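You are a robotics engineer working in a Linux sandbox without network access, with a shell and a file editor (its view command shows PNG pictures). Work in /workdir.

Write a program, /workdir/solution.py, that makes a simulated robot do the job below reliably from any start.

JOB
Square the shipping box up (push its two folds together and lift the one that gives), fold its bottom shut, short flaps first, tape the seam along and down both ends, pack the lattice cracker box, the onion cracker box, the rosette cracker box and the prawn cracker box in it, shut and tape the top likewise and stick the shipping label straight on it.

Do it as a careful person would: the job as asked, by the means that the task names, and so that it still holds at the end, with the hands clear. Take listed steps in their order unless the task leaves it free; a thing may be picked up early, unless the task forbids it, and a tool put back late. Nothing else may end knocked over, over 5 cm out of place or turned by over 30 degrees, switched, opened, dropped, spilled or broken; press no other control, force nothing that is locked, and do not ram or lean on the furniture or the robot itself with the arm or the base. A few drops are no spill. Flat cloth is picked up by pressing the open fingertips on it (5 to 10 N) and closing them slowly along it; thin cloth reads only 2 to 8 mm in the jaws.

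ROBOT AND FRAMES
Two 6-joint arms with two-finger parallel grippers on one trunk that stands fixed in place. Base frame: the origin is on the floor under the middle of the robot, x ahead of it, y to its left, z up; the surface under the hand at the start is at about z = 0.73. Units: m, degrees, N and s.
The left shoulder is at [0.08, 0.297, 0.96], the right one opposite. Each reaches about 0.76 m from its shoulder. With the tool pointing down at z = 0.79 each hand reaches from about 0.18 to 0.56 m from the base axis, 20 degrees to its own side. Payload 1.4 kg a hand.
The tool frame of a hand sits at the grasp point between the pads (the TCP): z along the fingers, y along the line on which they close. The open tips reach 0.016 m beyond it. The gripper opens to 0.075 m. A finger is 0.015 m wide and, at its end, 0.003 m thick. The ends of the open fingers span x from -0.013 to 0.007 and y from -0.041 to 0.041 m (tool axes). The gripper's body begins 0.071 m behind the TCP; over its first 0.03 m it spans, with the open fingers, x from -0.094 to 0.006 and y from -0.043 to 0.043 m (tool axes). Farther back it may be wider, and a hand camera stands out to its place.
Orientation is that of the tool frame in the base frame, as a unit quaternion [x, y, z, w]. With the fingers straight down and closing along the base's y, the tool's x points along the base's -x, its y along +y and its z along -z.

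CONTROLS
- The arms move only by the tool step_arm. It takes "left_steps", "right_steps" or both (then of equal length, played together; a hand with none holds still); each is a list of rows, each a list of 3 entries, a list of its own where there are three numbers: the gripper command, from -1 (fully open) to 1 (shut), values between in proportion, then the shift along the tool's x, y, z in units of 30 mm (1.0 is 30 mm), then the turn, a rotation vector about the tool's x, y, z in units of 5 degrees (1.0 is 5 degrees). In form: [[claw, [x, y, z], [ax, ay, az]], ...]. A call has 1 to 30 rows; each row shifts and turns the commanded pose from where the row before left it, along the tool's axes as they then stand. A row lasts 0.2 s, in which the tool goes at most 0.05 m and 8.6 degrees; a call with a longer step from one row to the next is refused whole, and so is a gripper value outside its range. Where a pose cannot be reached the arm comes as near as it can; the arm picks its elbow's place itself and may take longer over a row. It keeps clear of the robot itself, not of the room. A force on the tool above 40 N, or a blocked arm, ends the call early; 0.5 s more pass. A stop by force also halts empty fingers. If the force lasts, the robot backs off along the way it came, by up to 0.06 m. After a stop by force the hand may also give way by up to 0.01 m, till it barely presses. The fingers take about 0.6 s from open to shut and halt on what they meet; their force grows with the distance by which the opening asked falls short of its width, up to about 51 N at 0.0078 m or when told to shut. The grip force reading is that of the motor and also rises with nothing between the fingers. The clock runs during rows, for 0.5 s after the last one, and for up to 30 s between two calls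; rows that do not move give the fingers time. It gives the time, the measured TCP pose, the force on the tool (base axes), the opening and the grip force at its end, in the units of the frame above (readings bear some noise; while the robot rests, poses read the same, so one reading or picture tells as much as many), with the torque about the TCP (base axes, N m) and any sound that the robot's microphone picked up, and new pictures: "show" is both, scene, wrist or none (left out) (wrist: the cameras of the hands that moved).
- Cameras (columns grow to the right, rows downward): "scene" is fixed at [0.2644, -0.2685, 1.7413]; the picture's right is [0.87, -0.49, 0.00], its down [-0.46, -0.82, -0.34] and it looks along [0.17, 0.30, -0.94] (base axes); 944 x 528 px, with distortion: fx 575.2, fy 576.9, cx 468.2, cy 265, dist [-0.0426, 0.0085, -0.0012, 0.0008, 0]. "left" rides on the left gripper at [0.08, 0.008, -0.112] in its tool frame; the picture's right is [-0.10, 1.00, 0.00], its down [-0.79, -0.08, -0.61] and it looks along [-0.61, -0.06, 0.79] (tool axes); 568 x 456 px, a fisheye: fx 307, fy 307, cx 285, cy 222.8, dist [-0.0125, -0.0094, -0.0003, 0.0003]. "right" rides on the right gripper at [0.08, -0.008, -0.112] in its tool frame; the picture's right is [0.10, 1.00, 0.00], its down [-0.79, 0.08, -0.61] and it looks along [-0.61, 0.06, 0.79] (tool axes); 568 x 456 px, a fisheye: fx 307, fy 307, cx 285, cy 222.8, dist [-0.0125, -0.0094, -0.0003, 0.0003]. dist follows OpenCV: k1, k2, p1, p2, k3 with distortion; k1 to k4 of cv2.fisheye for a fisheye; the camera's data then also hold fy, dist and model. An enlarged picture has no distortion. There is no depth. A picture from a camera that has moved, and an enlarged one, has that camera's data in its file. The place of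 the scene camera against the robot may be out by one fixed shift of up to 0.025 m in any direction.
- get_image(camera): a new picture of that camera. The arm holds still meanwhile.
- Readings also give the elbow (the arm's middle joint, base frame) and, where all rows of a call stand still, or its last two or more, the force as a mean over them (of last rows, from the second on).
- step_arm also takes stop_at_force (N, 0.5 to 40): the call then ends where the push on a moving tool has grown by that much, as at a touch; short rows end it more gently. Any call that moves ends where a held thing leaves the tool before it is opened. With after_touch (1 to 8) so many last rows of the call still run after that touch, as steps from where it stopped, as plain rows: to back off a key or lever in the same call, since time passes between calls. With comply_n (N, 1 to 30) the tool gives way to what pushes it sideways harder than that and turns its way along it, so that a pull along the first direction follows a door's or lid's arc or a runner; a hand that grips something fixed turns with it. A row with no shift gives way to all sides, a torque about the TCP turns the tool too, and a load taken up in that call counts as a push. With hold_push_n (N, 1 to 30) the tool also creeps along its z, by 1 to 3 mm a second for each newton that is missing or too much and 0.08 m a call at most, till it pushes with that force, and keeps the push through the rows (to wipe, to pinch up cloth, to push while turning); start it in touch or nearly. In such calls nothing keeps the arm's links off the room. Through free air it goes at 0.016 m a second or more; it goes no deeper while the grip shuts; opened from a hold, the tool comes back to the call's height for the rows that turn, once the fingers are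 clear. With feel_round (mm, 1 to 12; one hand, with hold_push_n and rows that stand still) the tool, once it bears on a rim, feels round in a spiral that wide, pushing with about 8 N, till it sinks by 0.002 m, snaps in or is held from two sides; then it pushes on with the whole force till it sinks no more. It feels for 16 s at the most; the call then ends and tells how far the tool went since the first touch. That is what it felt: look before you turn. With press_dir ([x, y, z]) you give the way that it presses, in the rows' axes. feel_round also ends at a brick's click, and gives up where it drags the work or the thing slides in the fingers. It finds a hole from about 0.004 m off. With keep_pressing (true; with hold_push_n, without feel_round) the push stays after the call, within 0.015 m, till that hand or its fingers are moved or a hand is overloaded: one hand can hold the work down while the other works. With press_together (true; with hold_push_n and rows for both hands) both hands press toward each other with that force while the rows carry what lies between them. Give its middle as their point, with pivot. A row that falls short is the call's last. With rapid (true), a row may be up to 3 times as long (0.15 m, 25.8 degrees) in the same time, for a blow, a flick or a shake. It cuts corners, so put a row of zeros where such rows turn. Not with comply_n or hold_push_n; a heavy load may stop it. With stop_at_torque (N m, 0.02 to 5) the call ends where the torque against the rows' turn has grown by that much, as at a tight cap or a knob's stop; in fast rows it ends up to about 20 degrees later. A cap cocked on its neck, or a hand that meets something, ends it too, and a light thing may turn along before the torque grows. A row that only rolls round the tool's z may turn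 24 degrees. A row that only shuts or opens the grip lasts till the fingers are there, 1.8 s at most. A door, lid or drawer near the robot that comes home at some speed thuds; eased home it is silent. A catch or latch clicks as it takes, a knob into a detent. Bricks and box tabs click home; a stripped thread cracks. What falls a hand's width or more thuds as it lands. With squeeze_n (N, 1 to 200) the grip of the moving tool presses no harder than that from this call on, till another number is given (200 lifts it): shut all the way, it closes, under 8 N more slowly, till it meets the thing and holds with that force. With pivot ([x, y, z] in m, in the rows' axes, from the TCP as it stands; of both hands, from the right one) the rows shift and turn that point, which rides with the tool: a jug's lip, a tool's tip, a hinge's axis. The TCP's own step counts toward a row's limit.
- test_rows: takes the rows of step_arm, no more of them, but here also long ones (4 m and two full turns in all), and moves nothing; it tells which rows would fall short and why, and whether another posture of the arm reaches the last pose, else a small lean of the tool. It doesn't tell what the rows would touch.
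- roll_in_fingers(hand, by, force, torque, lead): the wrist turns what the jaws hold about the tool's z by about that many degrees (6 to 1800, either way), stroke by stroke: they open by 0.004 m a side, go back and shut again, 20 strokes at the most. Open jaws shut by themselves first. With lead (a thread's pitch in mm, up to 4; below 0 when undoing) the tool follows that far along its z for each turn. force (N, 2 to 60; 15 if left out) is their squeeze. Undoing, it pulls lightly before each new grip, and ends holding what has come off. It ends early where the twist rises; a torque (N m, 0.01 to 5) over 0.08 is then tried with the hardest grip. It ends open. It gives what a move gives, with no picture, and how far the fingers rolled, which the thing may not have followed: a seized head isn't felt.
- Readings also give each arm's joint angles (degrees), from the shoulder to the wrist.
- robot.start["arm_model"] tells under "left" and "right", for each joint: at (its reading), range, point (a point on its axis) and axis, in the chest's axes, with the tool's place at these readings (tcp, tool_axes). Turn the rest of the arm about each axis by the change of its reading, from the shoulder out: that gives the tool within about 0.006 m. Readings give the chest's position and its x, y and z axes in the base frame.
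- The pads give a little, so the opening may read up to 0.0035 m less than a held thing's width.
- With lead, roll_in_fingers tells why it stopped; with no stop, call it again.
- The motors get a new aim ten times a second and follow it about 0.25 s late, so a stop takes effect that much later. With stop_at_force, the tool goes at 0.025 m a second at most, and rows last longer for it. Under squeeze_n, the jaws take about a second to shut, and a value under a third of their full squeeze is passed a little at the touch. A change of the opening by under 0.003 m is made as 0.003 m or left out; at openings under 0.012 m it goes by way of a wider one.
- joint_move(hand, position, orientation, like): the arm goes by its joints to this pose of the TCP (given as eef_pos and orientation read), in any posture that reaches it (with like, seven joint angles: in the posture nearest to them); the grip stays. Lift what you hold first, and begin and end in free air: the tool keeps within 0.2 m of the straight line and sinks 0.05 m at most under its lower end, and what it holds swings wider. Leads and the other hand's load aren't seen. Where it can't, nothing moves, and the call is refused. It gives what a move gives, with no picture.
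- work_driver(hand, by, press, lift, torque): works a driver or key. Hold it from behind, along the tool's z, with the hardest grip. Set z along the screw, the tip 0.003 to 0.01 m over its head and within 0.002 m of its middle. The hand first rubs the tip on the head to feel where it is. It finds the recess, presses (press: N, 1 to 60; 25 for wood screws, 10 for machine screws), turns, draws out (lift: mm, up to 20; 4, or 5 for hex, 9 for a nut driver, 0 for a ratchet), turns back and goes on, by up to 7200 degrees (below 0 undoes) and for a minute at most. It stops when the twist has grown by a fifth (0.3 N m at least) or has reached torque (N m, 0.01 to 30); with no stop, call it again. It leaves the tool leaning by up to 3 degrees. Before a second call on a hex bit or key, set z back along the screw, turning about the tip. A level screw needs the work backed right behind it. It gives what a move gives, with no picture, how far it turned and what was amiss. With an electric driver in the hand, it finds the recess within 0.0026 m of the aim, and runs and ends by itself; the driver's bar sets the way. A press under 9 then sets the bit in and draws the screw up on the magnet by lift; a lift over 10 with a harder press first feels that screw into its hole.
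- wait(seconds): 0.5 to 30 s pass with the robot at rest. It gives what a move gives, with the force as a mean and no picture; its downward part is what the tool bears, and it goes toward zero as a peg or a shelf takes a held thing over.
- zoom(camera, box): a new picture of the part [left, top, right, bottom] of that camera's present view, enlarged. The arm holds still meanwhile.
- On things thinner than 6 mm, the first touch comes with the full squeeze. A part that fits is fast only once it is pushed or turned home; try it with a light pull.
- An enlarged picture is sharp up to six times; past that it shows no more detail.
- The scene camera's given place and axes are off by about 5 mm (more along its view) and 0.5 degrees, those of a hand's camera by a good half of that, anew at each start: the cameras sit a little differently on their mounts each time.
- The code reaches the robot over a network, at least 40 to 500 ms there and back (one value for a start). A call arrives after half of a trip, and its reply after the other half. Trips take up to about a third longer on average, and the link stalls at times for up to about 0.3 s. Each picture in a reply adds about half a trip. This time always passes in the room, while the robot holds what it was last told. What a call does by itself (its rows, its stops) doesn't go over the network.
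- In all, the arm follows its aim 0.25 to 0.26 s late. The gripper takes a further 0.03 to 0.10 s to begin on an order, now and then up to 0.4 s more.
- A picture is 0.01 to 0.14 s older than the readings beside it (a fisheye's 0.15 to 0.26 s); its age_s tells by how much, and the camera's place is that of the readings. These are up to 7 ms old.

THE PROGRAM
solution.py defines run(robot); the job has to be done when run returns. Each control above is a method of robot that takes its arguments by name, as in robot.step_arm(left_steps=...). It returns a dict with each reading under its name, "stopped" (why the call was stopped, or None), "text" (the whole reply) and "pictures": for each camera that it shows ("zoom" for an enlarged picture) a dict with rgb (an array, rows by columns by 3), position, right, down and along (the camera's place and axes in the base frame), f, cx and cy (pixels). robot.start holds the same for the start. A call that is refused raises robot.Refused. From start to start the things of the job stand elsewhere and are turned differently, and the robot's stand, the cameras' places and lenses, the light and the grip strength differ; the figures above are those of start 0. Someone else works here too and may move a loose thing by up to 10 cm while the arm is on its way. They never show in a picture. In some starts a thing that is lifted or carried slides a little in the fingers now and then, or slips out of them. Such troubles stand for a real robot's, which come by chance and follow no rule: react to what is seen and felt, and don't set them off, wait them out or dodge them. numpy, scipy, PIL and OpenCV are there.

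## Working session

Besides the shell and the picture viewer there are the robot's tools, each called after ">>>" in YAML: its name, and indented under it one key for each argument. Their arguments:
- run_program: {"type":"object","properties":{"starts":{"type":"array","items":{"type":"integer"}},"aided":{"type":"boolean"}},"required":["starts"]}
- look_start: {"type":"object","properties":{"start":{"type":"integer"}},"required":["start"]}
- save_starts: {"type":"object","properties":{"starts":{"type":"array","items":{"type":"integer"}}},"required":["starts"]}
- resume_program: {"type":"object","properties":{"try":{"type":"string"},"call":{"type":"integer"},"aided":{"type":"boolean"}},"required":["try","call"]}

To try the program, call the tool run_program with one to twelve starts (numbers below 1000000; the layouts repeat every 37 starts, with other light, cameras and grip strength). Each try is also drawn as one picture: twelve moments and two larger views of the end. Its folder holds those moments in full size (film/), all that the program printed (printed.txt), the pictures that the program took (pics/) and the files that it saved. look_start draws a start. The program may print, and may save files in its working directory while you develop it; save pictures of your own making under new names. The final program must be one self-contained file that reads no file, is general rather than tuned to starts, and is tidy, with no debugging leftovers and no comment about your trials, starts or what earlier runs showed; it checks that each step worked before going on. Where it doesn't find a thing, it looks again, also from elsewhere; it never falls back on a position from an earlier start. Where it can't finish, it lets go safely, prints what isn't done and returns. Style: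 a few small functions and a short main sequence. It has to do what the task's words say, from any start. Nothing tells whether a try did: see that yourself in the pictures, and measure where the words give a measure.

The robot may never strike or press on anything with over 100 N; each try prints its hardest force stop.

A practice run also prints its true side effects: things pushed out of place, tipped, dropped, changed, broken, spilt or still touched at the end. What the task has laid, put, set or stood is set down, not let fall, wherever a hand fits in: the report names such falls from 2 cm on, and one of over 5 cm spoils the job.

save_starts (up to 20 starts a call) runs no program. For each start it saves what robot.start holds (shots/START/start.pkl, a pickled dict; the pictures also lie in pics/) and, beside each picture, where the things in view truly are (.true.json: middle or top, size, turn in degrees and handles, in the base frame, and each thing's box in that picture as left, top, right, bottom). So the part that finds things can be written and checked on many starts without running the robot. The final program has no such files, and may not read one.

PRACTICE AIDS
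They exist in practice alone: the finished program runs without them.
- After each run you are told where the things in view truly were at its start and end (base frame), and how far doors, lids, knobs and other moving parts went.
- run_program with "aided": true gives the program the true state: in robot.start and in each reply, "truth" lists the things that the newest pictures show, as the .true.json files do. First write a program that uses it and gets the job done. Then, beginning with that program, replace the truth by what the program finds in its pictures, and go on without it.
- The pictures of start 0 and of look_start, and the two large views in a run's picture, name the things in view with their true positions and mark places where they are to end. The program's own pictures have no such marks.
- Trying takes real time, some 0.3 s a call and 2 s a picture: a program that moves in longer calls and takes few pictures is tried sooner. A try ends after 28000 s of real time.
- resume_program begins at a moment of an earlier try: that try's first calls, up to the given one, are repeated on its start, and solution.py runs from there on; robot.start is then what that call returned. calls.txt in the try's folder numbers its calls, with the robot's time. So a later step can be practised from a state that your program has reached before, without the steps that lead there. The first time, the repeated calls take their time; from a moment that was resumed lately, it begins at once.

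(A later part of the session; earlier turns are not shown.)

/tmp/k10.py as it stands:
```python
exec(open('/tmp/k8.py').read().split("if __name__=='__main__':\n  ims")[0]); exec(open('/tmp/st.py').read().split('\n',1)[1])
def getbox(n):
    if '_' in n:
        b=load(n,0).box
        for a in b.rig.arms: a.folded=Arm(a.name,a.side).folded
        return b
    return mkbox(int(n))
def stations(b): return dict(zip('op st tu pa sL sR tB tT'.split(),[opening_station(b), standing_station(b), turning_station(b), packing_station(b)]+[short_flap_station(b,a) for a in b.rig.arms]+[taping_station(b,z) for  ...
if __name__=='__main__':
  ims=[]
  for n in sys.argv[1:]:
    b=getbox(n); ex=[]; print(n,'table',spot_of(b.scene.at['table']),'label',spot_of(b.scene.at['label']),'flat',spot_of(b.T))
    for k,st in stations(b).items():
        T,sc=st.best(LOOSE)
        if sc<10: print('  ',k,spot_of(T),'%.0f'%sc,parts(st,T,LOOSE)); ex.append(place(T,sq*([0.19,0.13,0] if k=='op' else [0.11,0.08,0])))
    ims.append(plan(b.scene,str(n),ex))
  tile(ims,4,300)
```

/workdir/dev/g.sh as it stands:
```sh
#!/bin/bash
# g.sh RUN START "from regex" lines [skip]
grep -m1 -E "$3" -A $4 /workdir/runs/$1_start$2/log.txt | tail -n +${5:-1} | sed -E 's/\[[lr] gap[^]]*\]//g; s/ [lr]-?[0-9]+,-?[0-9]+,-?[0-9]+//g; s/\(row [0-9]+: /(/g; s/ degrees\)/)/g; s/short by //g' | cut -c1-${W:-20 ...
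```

```bash
cd /workdir; cat src/f_box.py
```

```text
# ---------------------------------------------------------------- the shipping box

FOOTPRINT = grid((-0.11, -0.04, 0.04, 0.11), (-0.08, 0, 0.08), [0])
LEFT, RIGHT, NEAR, FAR = range(4)
BOTTOM_UP, TOP_UP = (dict(upper=np.full(4, angle), lower=np.full(4, 90 - angle)) for angle in (90., 0.))
RESTS = (pose(UPRIGHT * Z), pose(0.844 * Z, spin(1, -90)), pose(0.814 * Z, spin(0, 90)))
FOLDS = [dict(upper=np.array(angles, float)) for angles in (
    (0, 0, 0, 0), (90, 0, 0, 0), (0, 90, 0, 0), (90, 90, 0, 50), (90, 45, 0, 15), (90, 90, 0, 0), (90, 90, 53, 53),
    (90, 90, 0, 30), (90, 90, 45, 30), (90, 90, 90, 90))]


def skew(shear, wall):
    """From the middle of a sheared box to the frame that fits its near (-1) or far (1) wall."""
    return pose(0.081 * wall * (toward(shear) - Y))


def prised(shear):
    """From the frame of the flat box to that of the box that lies there opened a little."""
    return pose((-0.02, 0, 0)) @ LYING @ skew(2, -1) @ skew(shear, 1)


class Station:
    """Some work at the box: the height of its frame, the spot liked for it, the turns allowed and the hands' goals."""

    def __init__(self, scene, z, liked, turns, goals, outline=FOOTPRINT):
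        self.scene, self.z, self.liked, self.turns, self.goals, self.outline = scene, z, liked, np.array(turns), goals, outline

    def rate(self, frames, but=(), least=-10):
        """Scores frames by their room and by how easy the goals are.

        A goal may hold several poses, of which the easiest counts, or several stages of those.
        """
        blocks, score = self.scene.blocks("box", *but), self.scene.room(frames, self.outline, ("box",) + but)
        for arm, goal in self.goals:
            good = score > least
            score[good] = np.minimum(score[good], arm.ease(frames[good, None, None], goal, blocks, 0.04, least=least).min(1).max(1))
        return score

    def best(self, but=(), enough=14):
        """A frame at which the goals are easy, as near to the liked spot as may be, and its score."""
        spots = grid(np.arange(0.26, 0.6, 0.012), np.arange(-0.34, 0.12, 0.012), self.liked[2] + self.turns)
        costs, best = length((spots - self.liked) * [25, 25, 0.12]), (-np.inf, None, None)
        for part in np.array_split(costs.argsort(), 12):
            if enough - costs[part[0]] > best[0]:
                frames = level(spots[part], self.z)
                score = self.rate(frames, but, max(-15, best[0] + costs[part[0]]))
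                best = max(best, *zip(np.minimum(score, enough) - costs[part], frames, score), key=lambda choice: choice[0])
        if best[2] < 5:
            frames = level(spot_of(best[1]) + grid(*[np.linspace(-1, 1, 7)] * 3) * [0.012, 0.012, 4.5], self.z)
            return max(zip(frames, self.rate(frames, but, best[2] - 1)), key=lambda choice: choice[1])
        return best[1:]

    def hindrances(self):
        """The fewest loose things that have to be moved for the work to be about as easy as without any."""
        ideal, best = self.best(LOOSE)
        names = LOOSE if self.best()[1] < min(7, best - 2) else ()
        for name in sorted(names, key=lambda name: -length((self.scene.at[name] - ideal)[:3, 3])):
            others = tuple(other for other in names if other != name)
            names = others if self.best(others)[1] >= min(7, best - 2) else names
        return names


class Box:
    """The opened box: the frame of its middle, its shear, and the angles of its upper and lower flaps."""

    def __init__(self, scene, T, shear):
        self.scene, self.rig, self.T, self.shear = scene, scene.rig, T, shear
        self.upper, self.lower = np.zeros((2, 4))
        self.grip, self.taped, self.packed = None, False, []
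        scene.box = self

    @property
    def empty(self):
        return self.lower.max() < 45

    @property
    def lying(self):
        return self.T[2, 2] < 0.7

    @property
    def closing(self):
        """Whether the work has got to the flaps that are on top."""
        return not self.lying and self.shear > 52 and (not self.taped or len(self.packed) == len(CRACKERS))

    def wall(self, wall):
        return self.T @ skew(self.shear, wall)

    def faces(self):
        return carton(self.shear, self.upper, self.lower)

    def blocks(self):
        return [(pose(middle, frame(np.cross(a, b), a)), np.array([length(a), length(b), 0.002]))
                for middle, a, b in moved(self.T, self.faces())]

    def fit(self, views, lost, reach, shear, bend):
        """Fits the frame, the shear and the upper flaps to views; returns the share of the outline that shows.

        If the box is lost, it is sought first, turned by up to that angle.
        """
        if lost:
            spots = grid(*[np.arange(-0.14, 0.14, 0.013) * (1 + lost / 200)] * 2, range(-lost, lost + 1, 8)) + self.T[:3, 3] * [1, 1, 0]
            spot = next(search(views, model((moved(pose(R=self.T[:3, :3]), self.faces()), "card")), self.T[2, 3], spots, 1))
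            self.T, reach = level(spot, self.T[2, 3]) @ pose(R=self.T[:3, :3]), 0.02
        near = self.wall(-1)
        fit = Fit(lambda x: moved(nudged(near, x[:6]) @ skew(x[6], 1), carton(x[6], x[7:], self.lower)), ["card"] * 12,
                  np.r_[np.zeros(6), self.shear, self.upper],
                  np.r_[[5 if lost else 1] * 2, 400 * reach, reach, reach, 0.011 if lost else 0.003, shear, np.broadcast_to(bend, 4)], views, reach)
        self.shear, self.upper = fit.x[6], fit.x[7:]
        self.T = nudged(near, fit.x[:6] * [0, 0, 1, 1, 1, 0]) @ skew(self.shear, 1)
        return fit.share

    def lighting(self, views):
        """Scores the taped, empty box by whether it is dark inside or bright on its bottom, as its outline is the same either way up."""
        P = place(self.T, grid(np.linspace(-0.09, 0.09, 12), (-0.06, -0.04, 0.04, 0.06), [LID if self.empty else 0.131]))
        shades = [shade for view in views if place(inverse(self.T), view.T[:3, 3])[2] > 0.2 for shade in view.shades(P)]
        if len(shades) < 8 or self.packed or not self.taped:
            return 0
        return np.clip(np.median(shades) + 0.7, -0.3, 0.3) * (0.6 if self.empty else -0.6)

    def look(self, reach=0.015, shear=2, bend=5, or_else=(), unlikely=(), searches=(0, 40)):
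        """Corrects what is known of the box from pictures, and returns how far it is from where it was.

        or_else and unlikely list other states that it may be in.
        """
        views, before, tried = self.scene.views(self.T[:3, 3]), self.T, []
        for lost in searches:
            for doubt, state in [(0, {})] + [(0.03, state) for state in or_else] + [(0.12, state) for state in unlikely]:
                box = copy.copy(self)
                vars(box).update(state)
                share = box.fit(views, lost, reach, shear, bend)
                area = sum(view.covered(box.blocks(), "card", before[:3, 3]) for view in views)
                tried.append((share + 40 * area + box.lighting(views) - doubt - 0.04 * bool(lost), share, box))
            _, share, box = max(tried, key=lambda trial: trial[0])
            if share > (0.58 if not lost else 0.33 if self.grip else 0.45):
                vars(self).update(vars(box))
                return length(self.T[:3, 3] - before[:3, 3])
        raise Trouble("the box is not where it should be")

    def locate(self):
        """Finds the box anew, however it has come to lie, and how far its flaps are folded."""
        spots, states = [spot_of(self.T) + (0, 0, turn) for turn in (0, 180)], []
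        if self.empty and not self.taped:
            plain = dict(upper=np.zeros(4))
            states += [dict(plain, T=level(spots[0], STANDING), shear=shear) for shear in (15, 42, 70, 90)]
            states += [dict(plain, T=level(spot, FLAT) @ prised(shear), shear=shear) for spot in spots for shear in (2, 25, 50, 80)]
        elif self.taped and not self.packed:
            states += [dict(BOTTOM_UP, T=level(spots[0], STANDING))]
            states += [dict(TOP_UP, T=level(spot, 0) @ rest) for spot in spots for rest in RESTS]
        self.look(0.02, 8, 8, states + FOLDS[::3] * self.closing, searches=[88])
        if self.closing:
            self.look(0.015, 4, 12, FOLDS)
        if self.lying and self.shear < 12:
            self.T, self.shear = lengthwise(self.scene.views(self.T[:3, 3]), level(spot_of(self.T), FLAT)) @ LYING, 2

    def take(self, arm, wall, grip):
        """Grips the near or far upper flap; grip gives the hand's pose for its side and the flap's angle."""
        def goal():
            return self.wall(wall) @ grip(arm.side, self.upper[FAR if wall > 0 else NEAR])

        for _ in range(4):
            away = self.way_off(arm, goal())
            self.scene.transit(arm, shifted(goal(), away), 0.06 if self.shear > 55 else 0.04)
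            if self.look() > 0.02:
                continue
            self.rig.settle({arm: shifted(goal(), 0.6 * away)}, tries=1)
            self.rig.settle({arm: goal()})
            self.rig.grip(arm, 0, 4, squeeze_n=200)
            if arm.width > 0.001:
                return self.hold(arm, wall)
            self.leave(arm)
        raise Trouble("the %s hand got no grip on the flap" % arm.name)

    def hold(self, arm, wall):
        self.grip = arm, wall, inverse(self.wall(wall)) @ arm.pose

    def bend(self, grip, angle):
        """Turns the flap that is held to this angle."""
        arm, wall, _ = self.grip
        flap = FAR if wall > 0 else NEAR
        held = arm.pose @ inverse(grip(arm.side, self.upper[flap]))
        for stage in np.linspace(self.upper[flap], angle, int(abs(angle - self.upper[flap]) / 20 + 1.6))[1:]:
            self.rig.settle({arm: grip(arm.side, stage)}, held)
            self.upper[flap] = stage
        self.hold(arm, wall)

    def leave(self, arm):
        self.grip = None if self.grip and self.grip[0] is arm else self.grip
        self.rig.grip(arm, 0.052, 2)
        self.rig.go({arm: shifted(arm.pose, self.way_off(arm, arm.pose))}, speed=0.02)

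    def way_off(self, arm, T):
        """The shift that takes open fingers off a flap: back along them as far as the arm can, else out past its edge."""
        ways = np.array([(0.07, 0.035), (0.04, 0.05), (0.015, 0.06), (-0.005, 0.07)]) @ [-T[:3, 2], self.T[:3, 2]]
        return arm.easiest(pose(), shifted(T, ways), self.scene.blocks("box"))[0][:3, 3] - T[:3, 3]

    def carry(self, goal, lift):
        """Takes the box by the flap that is held to a new frame, with its lowest edge lift above the table."""
        arm, wall, grip = self.grip
        grip, faces = skew(self.shear, wall) @ grip, self.faces()
        corners = (grid([1], (-1, 1), (-1, 1)) @ faces).reshape(-1, 3)
        way = [blend(self.T, goal, share) for share in np.linspace(0, 1, 7)]
        way = [raised(B, TABLE + lift - place(B, corners)[:, 2].min()) for B in way]
        arm.carry(None, 1.2, inverse(grip)[:3, 3])
        for stage in (way[:3], way[3:5], way[5:]):
            self.rig.go({arm: [B @ grip for B in stage]}, learn=0.6, speed=0.015, turn=5)
        arm.carry(None)
        self.rig.settle({arm: goal @ grip}, learn=0.6)
        check(arm.width > 0.001, "the box slipped out of the %s hand" % arm.name)
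        self.T = goal


def next_slide(scene, F, goal, outline, points):
    """The best stage on the way from frame F to the goal, and the points at which the hands press for that."""
    rig, blocks = scene.rig, scene.blocks("box")
    way = spot_of(goal) - spot_of(F)
    way[2] = wrapped(way[2])
    steps = np.vstack([way, grid(*[np.arange(-0.12, 0.13, 0.02)] * 2, range(-36, 37, 9))])
    frames = level(spot_of(F) + steps * np.linspace(0, 1, 7)[:, None, None], F[2, 3])
    room, frames = scene.room(frames, outline, ("box", "trunk") if scene.box.lying else ("box",)), frames[::2]
    fine = (room.min(0) > min(2, room[0, 0] - 3)) & (np.abs(steps) < (0.15, 0.15, 46)).all(1)
    for i in np.argsort(length((steps - way) * [1, 1, 0.003]) + ~fine)[:200]:
        P = place(frames[:, i], points)
        easy = [np.minimum(arm.ease(pose(), pressing(arm, P), blocks, 0.02).min(0), 10) for arm in rig.arms]
        score = np.minimum(easy[0][:, None], easy[1]) * ((P[:, :, None, 1] - P[:, None, :, 1]).min(0) > 0.115)
        if score.max() > 4:
            pair = np.unravel_index((score + 15 * length(points[:, None] - points) * (score > 4)).argmax(), score.shape)
            return frames[1:, i], dict(zip(rig.arms, points[list(pair)]))
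    raise Trouble("the box cannot be slid to where it is needed")


def slide(box, station, points, lying=pose()):
    """Slides the flat or the closed box, under two pressing hands, to where the work at it is easy."""
    scene, rig = box.scene, box.rig
    goal, best = station.best(enough=12)

    def hands(F, z=0., force=0.):
        return {arm: (raised(pressing(arm, place(F, point)), z), -force * Z) for arm, point in chosen.items()}

    for _ in range(7):
        F = box.T @ inverse(lying)
        if station.rate(F[None])[0] > min(7, best - 3) or apart(F, goal) < 0.018:
            return
        frames, chosen = next_slide(scene, F, goal, station.outline, points)
        for arm, (T, _) in hands(F, 0.015).items():
            scene.transit(arm, backed(T, 0.03), 0.02)
        if box.look(0.015, 0.1, 0.1) > 0.02:
            continue
        rig.go(hands(box.T @ inverse(lying), 0.015), speed=0.015)
        rig.go(hands(box.T @ inverse(lying), 0, 5), learn=0.6, touching=rig.arms, speed=0.007)
        for F in frames:
            rig.go(hands(F, 0, 5), learn=0.6, touching=rig.arms, speed=0.01)
        box.T = F @ lying
        for _ in range(4):
            box.look(0.025, 0.1, 0.1)
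            lack = difference(frames[-1] @ lying, box.T)
            if apart(frames[-1] @ lying, box.T) < 0.01 or length(lack[3:]) > 0.05:
                break
            F = nudged(F, lack)
            rig.go(hands(F, 0, 5), learn=0.3, touching=rig.arms, speed=0.007)
            box.T = nudged(box.T, lack / 2)
        rig.go({arm: [arm.pose, backed(arm.pose, 0.06)] for arm in rig.arms}, speed=0.015)
        box.look(0.02, 0.1, 0.1)


# ---------------------------------------------------------------- squaring up

FLAT_OUTLINE = grid(np.linspace(-0.19, 0.19, 13), np.linspace(-0.13, 0.13, 9), [0])


def opening_station(box):
    (left, right), (x, y, heading) = box.rig.arms, spot_of(box.T)
    goals = [(left, (at_fold(1, 0.214), 12 * X - 16 * Z)), (right, at_fold(-1, 0.22)), (right, (at_fold(-1, 0.19), -18 * X)),
             (right, shifted(at_fold(-1, 0.06), 0.16 * Z))]
    goals += [(left, prised(25) @ skew(25, 1) @ T) for T in SCOOP]
    return Station(box.scene, FLAT, (x, y, np.clip(wrapped(heading + 90), -20, 15) - 90), range(-42, 43, 6), goals, FLAT_OUTLINE)


def prise(box, first):
    """Pushes the flat box's two folds together and lifts the right one, so that the box stays a little open.

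    The right fingertips try heights about the first: too low, the fold does not give; too high, they ride over it.
    """
    scene, rig, (left, right) = box.scene, box.rig, box.rig.arms
    F = box.T @ inverse(LYING)
    pin, pusher = (arm.easiest(F, at_fold(arm.side, 0.217), scene.blocks("box"), 0)[0] for arm in rig.arms)
    scene.transit(left, F @ raised(pin, 0.05), 0)
    scene.transit(right, F @ raised(pusher, 0.05), 0)
    if box.look(0.015, 0.1, 0.1) > 0.02:
        return
    F = box.T @ inverse(LYING)
    rig.settle({left: raised(pin, 0.02), right: raised(pusher, 0.02)}, F)
    rig.go({left: raised(pin, -0.014), right: raised(pusher, -0.014)}, F, speed=0.005)
    pin, pusher = (pose((inverse(F) @ arm.pose)[:3, 3], T[:3, :3]) for arm, T in ((left, pin), (right, pusher)))

    def push(stages):
        """Stages are the force and the height of the right hand; returns how far that is from where it landed."""
        rig.go({left: [(pin, (2 + 0.4 * force) * X - (6 + 0.4 * force) * Z) for force, _ in stages],
                right: [(shifted(pusher, (x + 0.016 * (force == 0), 0, z)), -force * X) for force, z in stages]}, F, speed=0.01)
        return (inverse(F) @ right.pose - pusher)[[0, 2], 3]

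    rig.go({left: [(pin, -6 * Z), (pin, 3 * X - 6 * Z)], right: [raised(pusher, 0.008), shifted(pusher, (-0.075, 0, 0.006))]}, F, speed=0.012)
    x, bias = (inverse(F) @ right.pose - pusher)[[0, 2], 3] - [0, 0.006]
    for height in np.maximum(first + np.array([0, 0.002, -0.002, -0.004, 0.001]), 0.001):
        for _ in range(4):
            reached, z = push([(0, height - bias), (4, height - bias)])
            bias += z - height
            if abs(z - height) < 0.001:
                break
        x = reached
        if x - push([(10, height), (12, height + 0.025), (26, height + 0.03), (24, height + 0.07)])[0] > 0.025:
            arc = [shifted(pusher, (x - 0.162, 0, 0) + 0.162 * toward(angle)[[0, 2, 1]]) for angle in (55, 80, 60, 45, 28)]
            rig.go({left: (pin, 4 * X - 6 * Z), right: [(T, -4 * X) for T in arc[:2]] + arc[2:]}, F, speed=0.015)
            break
        push([(12, height), (0, height)])
    rig.go({left: [pin, shifted(pin, (-0.02, 0, 0.1))], right: shifted(inverse(F) @ right.pose, (0.03, 0, 0.05))}, F, speed=0.015)
    box.look(0.02, 6, 2, [dict(T=F @ prised(25), shear=25)])


def unfold(box):
    for height in (0.008, 0.0055, 0.003, 0.007, 0.0045):
        slide(box, opening_station(box), grid((-0.15, -0.08, 0.08, 0.15), (-0.08, 0, 0.08), [0.004]), LYING)
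        prise(box, height)
        if box.shear > 12:
            return
        box.shear, box.upper, box.T = 2, np.zeros(4), level(spot_of(box.T), FLAT) @ LYING
    raise Trouble("the flat box would not open")


def standing_station(box):
    left = box.rig.left
    goals = [(left, raised(skew(42, 1) @ LIFTING_GRIP, z)) for z in (0, 0.05)] + [(left, skew(42, -1) @ near_grip(42)(1))]
    return Station(box.scene, STANDING, (0.44, -0.08, -70), range(-30, 61, 10), goals, FOOTPRINT @ [X, toward(42), Z])


def stand_up(box):
    """Takes the lying box by the flap on top and stands it on its top flaps."""
    scene, rig, left = box.scene, box.rig, box.rig.left
    grip = LIFTING_GRIP
    goal = standing_station(box).best()[0]
    scene.watch(rig.right, min(goal, box.T, key=lambda T: T[1, 3]))
    for _ in range(3):
        scene.transit(left, raised(box.wall(1) @ SCOOP[0], 0.05), 0.064)
        if box.look(0.015, 4, 2) < 0.02:
            break
    for T in SCOOP[:2]:
        rig.settle({left: T}, box.wall(1))
    left.jaws = 0
    rig.go({left: SCOOP[2]}, box.wall(1), hold=5, squeeze_n=6)
    rig.go({left: SCOOP[3]}, box.wall(1), speed=0.012)
    rig.grip(left, 0, squeeze_n=200)
    check(left.width > 0.001, "the left hand got no grip on the flap")
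    box.shear, box.grip = 42, (left, 1, grip)
    box.T = left.pose @ inverse(skew(42, 1) @ grip)
    box.carry(goal, 0.03)
    box.leave(left)
    box.look(0.02, 10)


def square(box):
    """Bends the walls' creases past square, so that they spring back by little."""
    rig, (left, right), B = box.rig, box.rig.arms, box.wall(-1)
    held, start = inverse(B) @ left.pose, shifted(on_right_wall(box.shear), 0.05 * X)
    lifted = [raised(on_right_wall(shear), 0.025) for shear in (60, 85, 100, 114, 95, 75, 60)]
    box.scene.transit(right, B @ raised(start, 0.025), 0)
    rig.settle({left: raised(held, 0.025)}, B)
    rig.go({right: lifted[:3]}, B, speed=0.015)
    rig.settle({left: raised(held, 0.025), right: lifted[3]}, B)
    rig.go({left: raised(held, 0.025), right: lifted[4:]}, B, speed=0.015)
    rig.settle({left: raised(held, -0.003), right: shifted(lifted[-1], 0.03 * X)}, B)
    box.shear, box.T = 68, B @ skew(68, 1)
    box.look(0.015, 8)
    check(box.shear > 52, "the box did not stay square")
```

```bash
cd /workdir; cat src/e_poses.py; W=220 dev/g.sh 139 184 "^== 2" 40
```

```text
# ---------------------------------------------------------------- hand poses in the box's frame
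# Side 1 is the left hand and the left end of the box, side -1 the right.

FLAT, STANDING, UPRIGHT = THINGS["flat"][1], 0.861, 0.786
LID = 0.055
LEAD = -4


def inward(side):
    return 90 - 90 * side


def flap_grip(side, angle=0., wall=-1, along=0.065, pitch=40):
    """A grip on the near (-1) or far (1) upper flap, by the end on this side."""
    hinge = pose((0, 0.082 * wall, 0.051), spin(0, wall * angle))
    return hinge @ pose((-side * along, 0, 0.06), down(inward(side), pitch))


def near_grip(shear):
    """Grips on the near flap that keep clear of the short flap, which stands close behind it in a sheared box."""
    along = np.clip(0.085 - 0.038 / np.tan(np.radians(min(shear, 80))), -0.02, 0.065)
    return lambda side, angle=0.: flap_grip(side, angle, -1, along)


def end_grip(side, angle=0.):
    """A grip on the very end of the far flap, which leaves the box's top free."""
    return flap_grip(side, angle, 1, 0.097, 74)


def on_flap(heading, angle, reach, aside, lean, tilt=0.):
    """Fingertips on the outside of the upper flap that folds toward the heading."""
    hinge = (-0.11, 0, 0.047) if heading % 180 == 0 else (-0.082, 0, 0.051)
    point = spin(2, heading) @ (hinge + spin(1, angle) @ [-0.002, 0, reach])
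    return tip_at(point + aside, spin(0, tilt) @ down(heading, lean), np.interp(angle, (30, 90), (SLANTED_EDGE, STRAIGHT_EDGE)))


def on_short_flap(side, angle, aside=0.):
    """Two fingertips, which take a short flap down into the box."""
    stages = (0, 45, 80, 100, 140, 165)
    reach, y, lean, tilt = (np.interp(angle, stages, values) for values in (
        (0.066, 0.067, 0.063, 0.061, 0.058, 0.058), (aside, 0.6 * aside, 0, 0.004, 0.012, 0.012),
        (28, 36, 38, 38, 24, 10), (4, 5, 7, 7, 12, 12)))
    return on_flap(inward(side), angle, reach, y * Y, lean, tilt)


def holding_short_flap(angle):
    """The right hand's shut fingers, which keep to the near half of their flap."""
    reach, y, lean = (np.interp(angle, (0, 45, 60, 95), values) for values in (
        (0.062, 0.067, 0.065, 0.054), (0, 0, -0.009, -0.02), (30, 38, 40, 48)))
    return on_flap(180, angle, reach, y * Y, lean)


def on_near_flap(angle):
    reach, x, lean = (np.interp(angle, (0, 50, 85), values) for values in ((0.062, 0.065, 0.056), (0.01, 0.01, 0.04), (22, 38, 40)))
    return on_flap(90, angle, reach, x * X, lean)


def on_far_flap(angle, width):
    """The left hand's far finger on the far flap; its other finger comes down on the near flap."""
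    reach = np.interp(angle, (30, 90), (0.064, 0.06)) * toward(angle)
    return tip_at((-0.055, 0.082 - reach[1] - width / 2, 0.053 + reach[0]), down(0, 45), 0.003)


def on_right_wall(shear):
    return tip_at((0.112, -0.08, 0.022) + 0.125 * toward(shear), down(172, 60), SLANTED_EDGE)


def on_lid(z):
    """The left hand flat on the far flap, out of the tape gun's way."""
    return tip_at((-0.02, 0.058, LID + z), down(-55, 72), STRAIGHT_EDGE)


def rolling(x, z, tilt, y=0.):
    """The gun's frame with its roller at x, y and z over the lid, and the handle leading to the left by tilt."""
    R = spin(1, -tilt) @ np.array([[0, 1, 0], [0, 0, -1], [-1, 0, 0]])
    return pose(np.array([x, y, LID + z]) - R @ ROLLER, R)


def in_box(x, y, z, lean=0.):
    """The left hand with a cracker box whose middle is at x, y, z."""
    return pose((x, y, z), spin(0, lean)) @ CRACKER_GRIP


def clamps(side):
    """Shut fingers on a long wall: for each stage of turning the box over, poses to choose from.

    They stand nearly square to the wall, since slanted fingertips slide on card.
    """
    slant, roll = grid((30, 60, 90), range(-15, 106, 20)).T
    R = spin(1, slant) @ down(-76 * side, 90)
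    return np.array([tip_at((-0.012, 0.084 * side, z), R @ spin(2, side * (slant - roll + 68 - turn))) for z, turn in (
        (-0.04, 0), (0.01, 15), (0.028, 45), (0.028, 75), (0.028, 105), (0.015, 135), (-0.012, 135), (-0.037, 135))])


def at_fold(side, x):
    """In the flat box's frame: shut fingers on the table beside a fold, lowest corner first, in several slants to choose from."""
    return np.array([tip_at((-side * x, -0.028, -0.0065), spin(2, 8 * side * np.sign(slant)) @ spin(0, slant) @ spin(1, -side * lean) @ down(90),
                            STRAIGHT_EDGE if slant > 0 else SLANTED_EDGE) for lean in ((28, 18) if side > 0 else [14]) for slant in (15, 28, -14)])


def pressing(arm, P):
    """In the base frame: fingertips on points, leaning as their distance from the shoulder asks."""
    d = P - arm.axis
    pitch = np.interp(length(d[..., :2]), (0.3, 0.6, 0.7), (5, 35, 55))
    return tip_at(P, down(np.degrees(np.arctan2(d[..., 1], d[..., 0])), pitch), STRAIGHT_EDGE)


def flat_hand(pitch, roll):
    """Fingers that point along x and close vertically."""
    return down(0, pitch) @ spin(2, 90 * np.asarray(roll))


LIFTING_GRIP = flap_grip(1, 0, 1, 0.05, 45)
SCOOP = [shifted(pose((0, 0.082, 0.131), spin(0, -33)) @ pose((0, -0.082, -0.131)) @ LIFTING_GRIP, d)
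         for d in ((-0.032, 0.008, 0.032), (0, 0, 0), (0, 0.005, 0), (-0.03, 0.12, -0.03))]
CRACKER_GRIP = pose((0.018, 0, 0.003), down(0, 43))
GUN_GRIP, TAPING_GRIP = pose((0.042, 0, -0.004), down(180, np.array([-7, -10])))
== 2 stand_up #219 t=400 spot (0.416,-0.064,-70) 15 JUMPr moved 1 1 1.8s
 #225 stand_up (0.379,-0.058,-126) mv2 26[1,-0,-0,0] 79 T24[1,-0,0,0] e-13,1,2/0  SHORT 226 l (arm would meet robot's body; 0.003 m and 0.0) SHORT 227 l (arm would meet robot's body; 0.011 m and 0.0)  SHORT 228 l (arm wo
 #232 Trouble: the left hand got no grip on the flap stand_up check
== 52 recover #232 t=423 JUMPl moved 1 0 0.8s
 #242 locate (0.381,-0.059,-126) mv3 25[4,-5,-2,2] 78/11/4/16/9/46/78/17/3/37/15/19/6 T24[1,-0,0,0] e-11,-0,2/0 
== 102 stand_up #242 t=436 spot (0.416,-0.064,-70) 15 SHORT 244 l (arm would meet robot's body; 0.004 m and 0.0)
 #247 stand_up (0.380,-0.059,-126) mv1 25[4,-5,-2,2] 79 T24[1,-0,0,0] e-12,1,1/0  SHORT 248 l (arm would meet robot's body; 0.006 m and 0.0) SHORT 249 l (arm would meet robot's body; 0.011 m and 0.0)  SHORT 250 l (arm wo
 #254 Trouble: the left hand got no grip on the flap stand_up check
== 152 recover #254 t=461 JUMPl moved 1 1 0.8s
 #264 locate (0.381,-0.059,-126) mv1 25[4,-5,-2,2] 79/6/11/8/16/44/77/13/11/38/25/11/5 T24[1,-0,0,0] e-11,-0,2/0 
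== 202 stand_up #264 t=473 spot (0.416,-0.064,-70) 15
 #269 stand_up (0.380,-0.058,-126) mv2 25[4,-5,-2,2] 78 T24[1,-0,0,0] e-12,1,1/0  SHORT 270 l (arm would meet robot's body; 0.004 m and 0.0) SHORT 271 l (arm would meet robot's body; 0.011 m and 0.0)  SHORT 272 l (arm wo
 #276 Trouble: the left hand got no grip on the flap stand_up check
== 252 recover #276 t=496
```

```bash
cd /workdir; cat src/b_arms.py
```

```text
# ---------------------------------------------------------------- the arms

LIMITS = np.array([[-148, -88, 28.8, -88, 2, -118], [148, 118, 175, 88, 178, 118]])
STIFFNESS = np.array([80, 80, 80, 10, 10, 10])
WRIST = np.array([0.044, 0, 0.1665])
FINGER = [(0.003, 0.012, 0.004), (-0.009, 0.012, 0.004), (0.002, -0.025, 0.005), (-0.045, -0.025, 0.005),
          (0, -0.055, 0.007), (-0.07, -0.052, 0.006)]
PALM = [(x, y, -0.086, 0.016) for y in (-0.028, 0.028) for x in (-0.079, -0.044, -0.009)] + [
    (-0.044, 0, -0.122, 0.036), (-0.044, 0, -0.1665, 0.04), (0.03, 0, -0.122, 0.012), (0.085, 0, -0.118, 0.022)]
GUARD = np.array([(-0.04, 0, -0.069, 0.086), (0, -0.036, 0, 0.033), (0, 0.036, 0, 0.033), (0.085, 0, -0.127, 0.035), (-0.044, 0, -0.1665, 0.052)])
TRUNK = (pose((0, 0, 0.827)), np.array([0.144, 0.43, 0.025]))
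STRAIGHT_EDGE, SLANTED_EDGE = 0.007, -0.013


class Arm:
    """One arm. Angles and poses are the true ones: what the motors read plus the offsets found by the camera."""

    def __init__(self, name, side):
        self.name, self.side = name, side
        self.axis = np.array([0.06, 0.3 * side, 0.96])
        self.offset, self.seat, self.lag, self.miss = np.zeros((4, 6))
        self.jaws = self.width = OPEN
        self.q = self.reading = self.aim = self.sent = self.camera = self.grip = self.adrift = None
        self.folded = np.array([5 if side > 0 else -65, -35, 110, 65, 90, 0.])
        self.carry(None)

    def carry(self, spheres, weight=0., centre=(0, 0, 0), tip=(0, 0, 0.016), name=None):
        """Notes what the hand holds, and the point at which it pushes on things."""
        self.holds = name
        self.held = np.zeros((0, 4)) if spheres is None else np.array(spheres)
        self.weight, self.centre, self.tip = weight, np.array(centre), np.array(tip)

    @property
    def pose(self):
        return self.fk(self.q)

    @property
    def mount(self):
        return self.camera @ nudged(pose(), self.seat)

    def links(self, q):
        """The joints' places, their axes and the tool pose."""
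        s, R, p, places, axes = self.side, EYE, self.axis, [], []
        chain = ((2, -s, (0.02, 0, 0)), (1, 1, (0, 0, 0.264)), (1, 1, (-0.06, 0, 0.245)),
                 (1, 1, (0, 0, 0.074)), (0, -s, (0, 0, 0)), (2, -s, WRIST))
        for i, (axis, sign, step) in enumerate(chain):
            R = R @ spin(axis, sign * (q[..., i] - 90 * (i == 4)))
            places.append(p + 0 * R[..., 0])
            axes.append(sign * R[..., axis])
            p = p + R @ step
        return np.stack(places, -2), np.stack(axes, -2), pose(p, R)

    def fk(self, q):
        return self.links(q)[2]

    def ik(self, T, least=0.):
        """Joint angles for a pose. Out of reach, the elbow keeps its least bend or, with none, runs on below its limit."""
        R, angle = T[..., :3, :3], lambda y, x: np.degrees(np.arctan2(y, x))
        wrist = T[..., :3, 3] - R @ WRIST - self.axis
        swing = angle(wrist[..., 1], wrist[..., 0])
        M = spin(2, -swing) @ R
        pitch = (angle(M[..., 0, 2], M[..., 2, 2]) + 45) % 360 - 45
        yaw = np.degrees(np.arcsin(np.clip(-M[..., 1, 2], -1, 1)))
        M = spin(0, -yaw) @ spin(1, -pitch) @ M
        r = length(wrist[..., :2]) - 0.02 - 0.074 * np.sin(np.radians(pitch))
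        z = wrist[..., 2] - 0.074 * np.cos(np.radians(pitch))
        a, b = 0.264, np.hypot(0.06, 0.245)
        cosine = (r * r + z * z - a * a - b * b) / (2 * a * b)
        cosine = np.minimum(cosine, np.cos(np.radians(least))) if least else cosine
        bend = np.arccos(np.clip(cosine, -1, 1))
        shoulder = angle(r, z) - angle(b * np.sin(bend), a + b * np.cos(bend))
        elbow = np.degrees(bend) + angle(0.06, 0.245)
        return np.stack([-self.side * swing, shoulder, elbow - 100 * np.maximum(cosine - 1, 0), pitch - shoulder - elbow,
                         90 - self.side * yaw, -self.side * angle(M[..., 1, 0], M[..., 0, 0])], -1)

    def margin(self, T, force=None):
        """Degrees that are left to the nearest joint limit; less for a nearly straight elbow, or if the arm is too soft for the force."""
        q = self.ik(T) if force is None else self.pushing(T, force)
        margin = np.minimum((q - self.offset - LIMITS[0]) * [1, 1, 0.6, 1, 1, 1], LIMITS[1] + self.offset - q).min(-1)
        return margin if force is None else np.minimum(margin, 400 * (0.13 - length((self.fk(q) - self.fk(self.ik(T)))[..., :3, 3])))

    def pushing(self, T, force):
        """The aim at which the soft joints bear the load and push with this force at pose T."""
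        q = self.ik(T)
        places, axes, _ = self.links(q)
        moment = sum(np.cross(place(T, point)[..., None, :] - places, np.asarray(push)[..., None, :])
                     for push, point in ((force, self.tip), (self.weight * Z, self.centre)))
        return q + np.degrees((axes * moment).sum(-1) / STIFFNESS)

    def aim_for(self, T, force):
        """The pose to ask for; one much farther from the hand would count as a blocked arm."""
        q = self.ik(T)
        give = self.pushing(T, force) + self.lag - q
        return self.fk(q + give * 0.105 / max(length(self.fk(q + give)[:3, 3] - T[:3, 3]), 0.105))

    def nearest(self, T):
        """The nearest pose within the arm's length."""
        check(self.margin(T).min() > -35, "the %s hand cannot reach far enough" % self.name)
        return self.fk(self.ik(T, 10 + self.offset[2]))

    def as_read(self, T):
        """The nearest pose within the joints' limits, as the motors count it."""
        return self.fk(np.clip(self.ik(self.nearest(T)) - self.offset, LIMITS[0] - [-1, -1, 5, -1, -1, -1], LIMITS[1] - 1))

    def leeway(self, T, places):
        """How far the hand is from where the controller stops it, near the trunk and the upper arm."""
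        centres, shoulder = place(T, GUARD[:, :3]), places[..., 1:2, :]
        upper = places[..., 2:3, :] - shoulder
        along = np.clip(((centres - shoulder) * upper).sum(-1, keepdims=True) / 0.264 ** 2, 0, 1)
        return (np.minimum(block_gap(centres, 0, TRUNK), length(centres - shoulder - along * upper) - 0.027) - GUARD[:, 3]).min(-1)

    def spheres(self, T=None, width=None, links=None):
        """Centres and radii of spheres that cover the hand, the arm and what it holds."""
        T, y = self.pose if T is None else T, (self.width if width is None else width) / 2 + 0.002
        hand = np.vstack([[(x, s * y, z, r) for s in (-1, 1) for x, z, r in FINGER], PALM])
        places, axes, _ = links or self.links(self.ik(T))
        shoulder, elbow, knuckle, wrist = (places[..., i, :] for i in (1, 2, 3, 4))
        arm = [wrist + 0.07 * self.side * axes[..., 4, :], knuckle + 0.04 * self.side * axes[..., 4, :]]
        arm += [shoulder + k * (elbow - shoulder) for k in (0.3, 0.65, 1)]
        arm += [elbow + k * (knuckle - elbow) for k in (0.25, 0.5, 0.75, 1)]
        centres = np.concatenate([place(T, hand[:, :3]), np.stack(arm, -2), place(T, self.held[:, :3])], -2)
        return centres, np.r_[hand[:, 3], [0.034] * 2, [0.045] * 3, [0.04] * 4, self.held[:, 3]]

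    def clearance(self, T, blocks, width=None, other=None, floor=TABLE):
        """The least gap between the arm and the floor, the blocks, the trunk and the other arm's spheres."""
        links = self.links(self.ik(T))
        centres, radii = self.spheres(T, width, links)
        gap = np.minimum(centres[..., 2] - radii - floor, np.where(np.arange(len(radii)) > 30, block_gap(centres, radii, TRUNK), 1))
        for block in blocks:
            gap = np.minimum(gap, block_gap(centres, radii, block))
        for centre, radius in zip(*other or ((), ())):
            gap = np.minimum(gap, length(centres - centre) - radius - radii - 0.02)
        return np.minimum(gap.min(-1), self.leeway(T, links[0]) + 0.003)

    def ease(self, frames, goal, blocks, width=0.06, floor=TABLE - 0.04, least=-10):
        """For a goal in each of the frames, the joints' margin or, if that is less, the clearance in steps of 2 mm."""
        T, force = goal_in(frames, goal)
        shape, score = T.shape[:-2], []
        T, force = T.reshape(-1, 4, 4), np.broadcast_to(force, shape + (3,)).reshape(-1, 3)
        for i in range(0, len(T), 1000):
            part = T[i:i + 1000]
            margin = self.margin(part, force[i:i + 1000] if self.weight or force.any() else None)
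            near = margin > least
            margin[near] = np.minimum(margin[near], 500 * self.clearance(part[near], blocks, width, floor=floor))
            score += list(margin)
        return np.reshape(score, shape)

    def easiest(self, within, poses, blocks, width=0.06, floor=TABLE - 0.04, cost=0.):
        """The easiest of several poses in a frame, or the first that is easy enough, and its score."""
        score = self.ease(within, poses, blocks, width, floor)
        best = (np.minimum(score, 10) - cost).argmax()
        return poses[best], score[best]

    def route(self, goal, blocks, other):
        """Poses that lead to the goal by two via points of the joints, clear of the blocks and the other arm."""
        ends = self.nearest(np.array([self.aim, goal]))
        first, last = self.ik(ends)
        width, share = max(self.width, self.jaws), np.linspace(0, 1, 13)[1:, None]
        room = self.clearance(ends, blocks, width, other) - 0.003

        def cost(vias):
            knots = np.concatenate([np.tile(first, (len(vias), 1, 1)), vias, np.tile(last, (len(vias), 1, 1))], 1)
            T = self.fk((knots[:, :-1, None] * (1 - share) + knots[:, 1:, None] * share).reshape(len(vias), -1, 6))
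            P = T[..., :3, 3]
            need = np.minimum(0.035, (room + 0.3 * length(P[:, :, None] - ends[:, :3, 3])).min(-1))
            lack = np.maximum(need - self.clearance(T, blocks, width, other), 0).max(1)
            way = length(np.diff(P, axis=1)).sum(1) + np.abs(np.diff(knots, axis=1)).max(-1).sum(1) / 400
            return 100 * lack + way, lack

        vias, spare = np.array([[first + (last - first) * k / 3 for k in (1, 2)]]), np.array([6, 6, 6, 6, 22, 6])
        costs, lack = cost(vias)
        for count, spread in enumerate((30, 30, 15, 15, 8, 40, 20, 10)):
            if lack[costs.argmin()] < (0.004 if count > 4 else 1e-6 if count == 0 else -1):
                break
            noise = RANDOM.normal(size=(60, 2, 6)) * spread * [0.6, 0.7, 0.7, 1, 1, 1] * (np.arange(60) > 0)[:, None, None]
            vias = np.clip(vias[[costs.argmin()]] + noise, LIMITS[0] + self.offset + spare, LIMITS[1] + self.offset - spare)
            costs, lack = cost(vias)
        knots = [first, *vias[costs.argmin()], last]
        return [self.fk(q) for a, b in zip(knots, knots[1:]) for q in np.linspace(a, b, max(5, int(np.abs(b - a).max() / 8)))[1:]]


def stepped(ways, speed, turn):
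    """Cuts the arms' ways into equal numbers of steps; the first pose of a way is where it begins."""
    steps = {arm: [] for arm in ways}
    for i in range(max(map(len, ways.values())) - 1):
        legs = {arm: (way + way[-1:] * (i + 1))[i:i + 2] for arm, way in ways.items()}
        changes = [difference(*leg) for leg in legs.values()]
        count = int(np.ceil(max(max(length(d[:3]) / turn, length(d[3:]) / speed, 1e-3) for d in changes)))
        for arm, leg in legs.items():
            steps[arm] += [blend(*leg, (k + 1) / count) for k in range(count)]
    return steps


class Rig:
    """Moves the two arms."""

    def __init__(self, robot):
        self.robot, self.heard, self.stops = robot, "", 0
        self.left, self.right = self.arms = Arm("left", 1), Arm("right", -1)
        self.read(robot.start)
        for arm in self.arms:
            arm.aim = arm.sent = arm.pose
            arm.camera = inverse(arm.pose) @ camera_pose(robot.start["pictures"][arm.name])

    def other(self, arm):
        return self.left if arm is self.right else self.right

    def read(self, reply):
        self.heard += " " + str(reply.get("heard") or "")
        for arm in self.arms:
            arm.reading = pose(reply[arm.name + "_eef_pos"], Rotation.from_quat(reply[arm.name + "_orientation"]).as_matrix())
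            arm.q, arm.width = arm.ik(arm.reading) + arm.offset, reply[arm.name + "_grip_width"]

    def play(self, ways, speed=0.03, turn=6, hold=0, **options):
        """Takes the arms' aims through the poses of their ways, together; a stop by force ends that."""
        aims = stepped({arm: [arm.aim] + way for arm, way in ways.items()}, speed, turn)
        ways = {arm: list(arm.as_read(np.array(way + way[-1:] * hold))) for arm, way in aims.items()}
        while any(ways.values()):
            ways = stepped({arm: [arm.sent] + way for arm, way in ways.items()}, 0.049, 8.5)
            for arm in ways:
                arm.aim = aims[arm][-1]
            stopped, done = self.send({arm: way[:30] for arm, way in ways.items()}, options), 30
            if stopped and "left the tool" not in stopped:
                self.stops += 1
                check(self.stops < 16, "the arms keep running into things")
                break
            if stopped:
                done = 1 + np.argmin(sum(length(np.array(way[:30])[:, :3, 3] - arm.sent[:3, 3]) for arm, way in ways.items()))
            ways = {arm: way[done:] for arm, way in ways.items()}
        for arm in self.arms:
            if arm not in aims and arm.adrift and apart(arm.sent, arm.as_read(arm.aim)) > 0.02:
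                self.play({arm: [arm.aim]})

    def send(self, ways, options):
        """One call of step_arm; returns why it was stopped, if it was. A stop sets both arms' commands to where they are."""
        steps = {}
        for arm, way in ways.items():
            D = inverse(np.array([arm.sent] + way[:-1])) @ way
            turns = Rotation.from_matrix(D[:, :3, :3]).as_rotvec(degrees=True)
            steps[arm.name + "_steps"] = [[1 - 2 * arm.jaws / OPEN, list(d / 0.03), list(w / 5)] for d, w in zip(D[:, :3, 3], turns)]
        try:
            reply = self.robot.step_arm(**steps, **options)
        except self.robot.Refused as refusal:
            raise Trouble("a move was refused: %s" % refusal)
        self.read(reply)
        for arm in self.arms:
            arm.sent = ways.get(arm, [arm.sent])[-1]
            if reply["stopped"] or arm.name + " hand out of reach" in reply["text"]:
                arm.sent, arm.adrift, arm.lag = arm.reading, True, np.zeros(6)
                arm.aim = arm.pose if arm in ways else arm.aim
        return reply["stopped"]

    def go(self, goals, within=pose(), learn=0., slack=0.04, touching=(), **options):
        """Moves through one goal or a list of goals for each arm, and returns the larger miss.

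        With learn, that share of the last miss is added to the aim, up to slack, to make up for the joints'
        friction. For an arm that is touching a surface, the miss along its push is left out of that.
        """
        ways, last = {}, {}
        for arm, way in goals.items():
            way = [goal_in(within, goal) for goal in (way if isinstance(way, list) else [way])]
            way = [(arm.nearest(T), force) for T, force in way]
            arm.lag = arm.lag + learn * arm.miss if learn else np.zeros(6)
            T, force = way[-1]
            aim = arm.fk(arm.ik(T) + arm.lag)
            if arm in touching:
                aim = shifted(aim, (place(T, arm.tip) - place(aim, arm.tip)) @ unit(force) * unit(force))
            share = slack / max(length(aim[:3, 3] - T[:3, 3]), slack)
            arm.lag = np.clip(share * (arm.ik(aim) - arm.ik(T)), -15, 15)
            ways[arm], last[arm] = [arm.aim_for(*goal) for goal in way], way[-1]
        self.play(ways, **options)
        errors = []
        for arm, (T, force) in last.items():
            error = place(T, arm.tip) - place(arm.pose, arm.tip)
            if arm in touching:
                depth = error @ unit(force) * unit(force)
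                T, error = shifted(T, -depth), error - depth
            arm.miss = arm.ik(T) - arm.q
            errors.append(length(error))
        return max(errors)

    def settle(self, goals, within=pose(), tries=2, tolerance=0.005, learn=1., speed=0.012, blocked=1., **options):
        """Goes to the goals and corrects the aim until the hands are there, unless they miss by so much that they are blocked."""
        for _ in range(tries):
            error = self.go(goals, within, learn, speed=speed, **options)
            if not tolerance < error < blocked:
                break
        return error

    def grip(self, arm, width, rows=3, **options):
        arm.jaws = width
        self.play({arm: [arm.aim]}, hold=rows, **options)

    def transit(self, arm, goal, blocks, width=None, speed=0.04):
        """Goes to a pose in free air by a way that keeps clear of things."""
        arm.jaws = arm.jaws if width is None else width
        for attempt in range(3):
            if attempt == 2 and not arm.holds:
                self.jump(arm, arm.fk(arm.folded))
            elif attempt or arm.adrift:
                self.jump(arm, arm.aim_for(arm.pose, 0 * Z))
            self.go({arm: arm.route(goal, blocks, self.other(arm).spheres())}, speed=speed, turn=speed * 180)
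            if apart(arm.reading, arm.as_read(goal)) < 0.06:
                return
        raise Trouble("the %s hand did not get to where it was sent" % arm.name)

    def jump(self, arm, T):
        """Moves an arm by its joints: out of a posture in which it is stuck, or on the spot to have its command known again."""
        sent = arm.as_read(T)
        try:
            self.read(self.robot.joint_move(hand=arm.name, position=list(sent[:3, 3]), like=list(np.insert(arm.ik(sent), 2, 0)),
                                            orientation=list(Rotation.from_matrix(sent[:3, :3]).as_quat())))
            arm.sent, arm.aim, arm.adrift = sent, T, False
        except self.robot.Refused as refusal:
            print("A move was refused:", refusal)
```

```bash
cd /workdir; W=900 dev/g.sh 139 184 "^== 2" 3; W=900 dev/g.sh 139 154 "^== 1" 22; cat /tmp/s1.py
```

```text
== 2 stand_up #219 t=400 spot (0.416,-0.064,-70) 15 JUMPr moved 1 1 1.8s
 #225 stand_up (0.379,-0.058,-126) mv2 26[1,-0,-0,0] 79 T24[1,-0,0,0] e-13,1,2/0  SHORT 226 l (arm would meet robot's body; 0.003 m and 0.0) SHORT 227 l (arm would meet robot's body; 0.011 m and 0.0)  SHORT 228 l (arm would meet robot's body; 0.011 m and 0.0)  SHORT 229 l (arm would meet robot's body; 0.011 m and 0.0)  SHORT 230 l (arm would meet robot's body; 0.023 m and 0.0)
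 #232 Trouble: the left hand got no grip on the flap stand_up check
== 52 recover #232 t=423 JUMPl moved 1 0 0.8s
== 1 unfold #102 t=206 spot (0.364,-0.280,-126) -1
 #107 slide (0.258,-0.275,-164) mv1 2[-0,0,0,0] 91 T2[0,-,0,0] e3,2,-1/1 
 #114 slide (0.356,-0.287,-136) mv9 2[-0,0,0,0] 87 T2[0,-0,-0,0] e-3,5,-0/-1 
 #117 slide (0.372,-0.293,-127) mv15 2[-0,0,0,0] 79 T2[0,-0,-0,0] e2,3,-0/0 
 #120 slide (0.371,-0.293,-126) mv7 2[-0,-0,0,0] 85 T2[0,-,-0,0] e2,3,-1/1 
 #123 slide (0.366,-0.295,-123) mv2 2[-0,-0,-0,0] 88 T2[0,-,-0,0] e2,4,-1/0 
 #128 slide (0.361,-0.297,-123) mv2 2[-0,-0,0,0] 95 T2[0,-,-0,0] e2,3,-1/1 
 #133 slide (0.362,-0.295,-123) mv2 2[-0,-0,-0,0] 96 T2[0,-0,-0,0] e3,5,-0/0 
 #141 slide (0.369,-0.290,-132) mv15 2[-0,-0,-0,0] 89 T2[0,-0,0,0] e4,5,-0/0 
 #145 slide (0.365,-0.284,-135) mv1 2[-0,-0,-0,0] 90 T2[0,-0,0,0] e4,6,-0/0 
 #149 slide (0.360,-0.275,-135) mv7 2[-0,-0,-0,0] 91 T2[0,-0,0,0] e3,5,-0/0 
 #153 slide (0.361,-0.275,-135) mv1 2[-0,-0,-0,0] 88 T2[0,-0,0,0] e4,5,-0/0 
 #158 slide (0.360,-0.275,-135) mv1 2[-0,-0,-0,0] 92 T2[0,-0,0,0] e3,5,-0/0 
 #166 slide (0.359,-0.277,-135) mv6 2[-0,-0,-0,0] 91 T2[0,-0,-0,0] e2,3,-0/1 
 #170 slide (0.362,-0.284,-128) mv6 2[-0,-0,-0,0] 84 T2[0,-0,-0,0] e2,3,-0/1 
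 #174 slide (0.362,-0.284,-128) mv1 2[-0,-0,-0,0] 94 T2[0,-0,-0,0] e2,4,-0/0 
 #179 prise (0.363,-0.282,-128) mv2 2[-0,-0,-0,0] 97 T2[0,-0,-0,0] e3,5,-1/1  SHORT 181 r (arm would meet robot's body; 0.005 m and 0.0)
 #203 prise (0.350,-0.253,-136) mv32 4[-1,-0,0,-0] 95/51 T2[0,-,0,0] e5,4,1/1  spot (0.364,-0.280,-126) -1 JUMPr moved 0 1 0.9s
 #209 slide (0.348,-0.252,-136) mv2 2[-0,0,-0,0] 89 T2[0,-0,0,0] e3,5,-1/1 
 #217 slide (0.358,-0.280,-133) mv6 2[-0,0,0,0] 89 T2[0,-0,-0,0] e2,3,-0/1 
 #221 slide (0.361,-0.284,-131) mv4 2[-0,0,0,0] 88 T2[0,-0,0,0] e2,3,-0/1 
 #225 slide (0.363,-0.284,-127) mv2 2[-0,0,0,0] 88 T2[0,-0,0,0] e2,3,-0/1 
 #229 slide (0.363,-0.283,-128) mv1 2[-0,0,-0,0] 95 T2[0,-0,0,0] e2,4,-0/0 
exec(open('/tmp/k10.py').read().split("if __name__=='__main__':\n  ims")[0])
s=load('136_154',2); b=s.box; L=s.rig.left
print(spot_of(b.T),b.shear)
for T in SCOOP:
    P=b.wall(1)@T; links=L.links(L.ik(P)); c=place(P,GUARD[:,:3])
    print(P[:3,3],'z',P[:3,2],'x',P[:3,0],'q',L.ik(P).round(0),'trunk',(block_gap(c,0,TRUNK)-GUARD[:,3]).round(3),'lee %.3f'%L.leeway(P,links[0]),'clr %.3f'%L.clearance(P,[],0.04,floor=0.69))
for n in '136_154 136_179 136_184 135_134'.split():
    b=getbox(n); s=b.scene; home=s.at['label']
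    for d in (None,-90,-45,0,45,90):
        s.at['label']=home if d is None else shifted(home,0.04*toward(d))
        T,sc=opening_station(b).best(LOOSE); T2,sc2=taping_station(b,UPRIGHT).best(LOOSE); print(n,d,spot_of(T),'%.0f'%sc,'| tT %.0f'%sc2)
```

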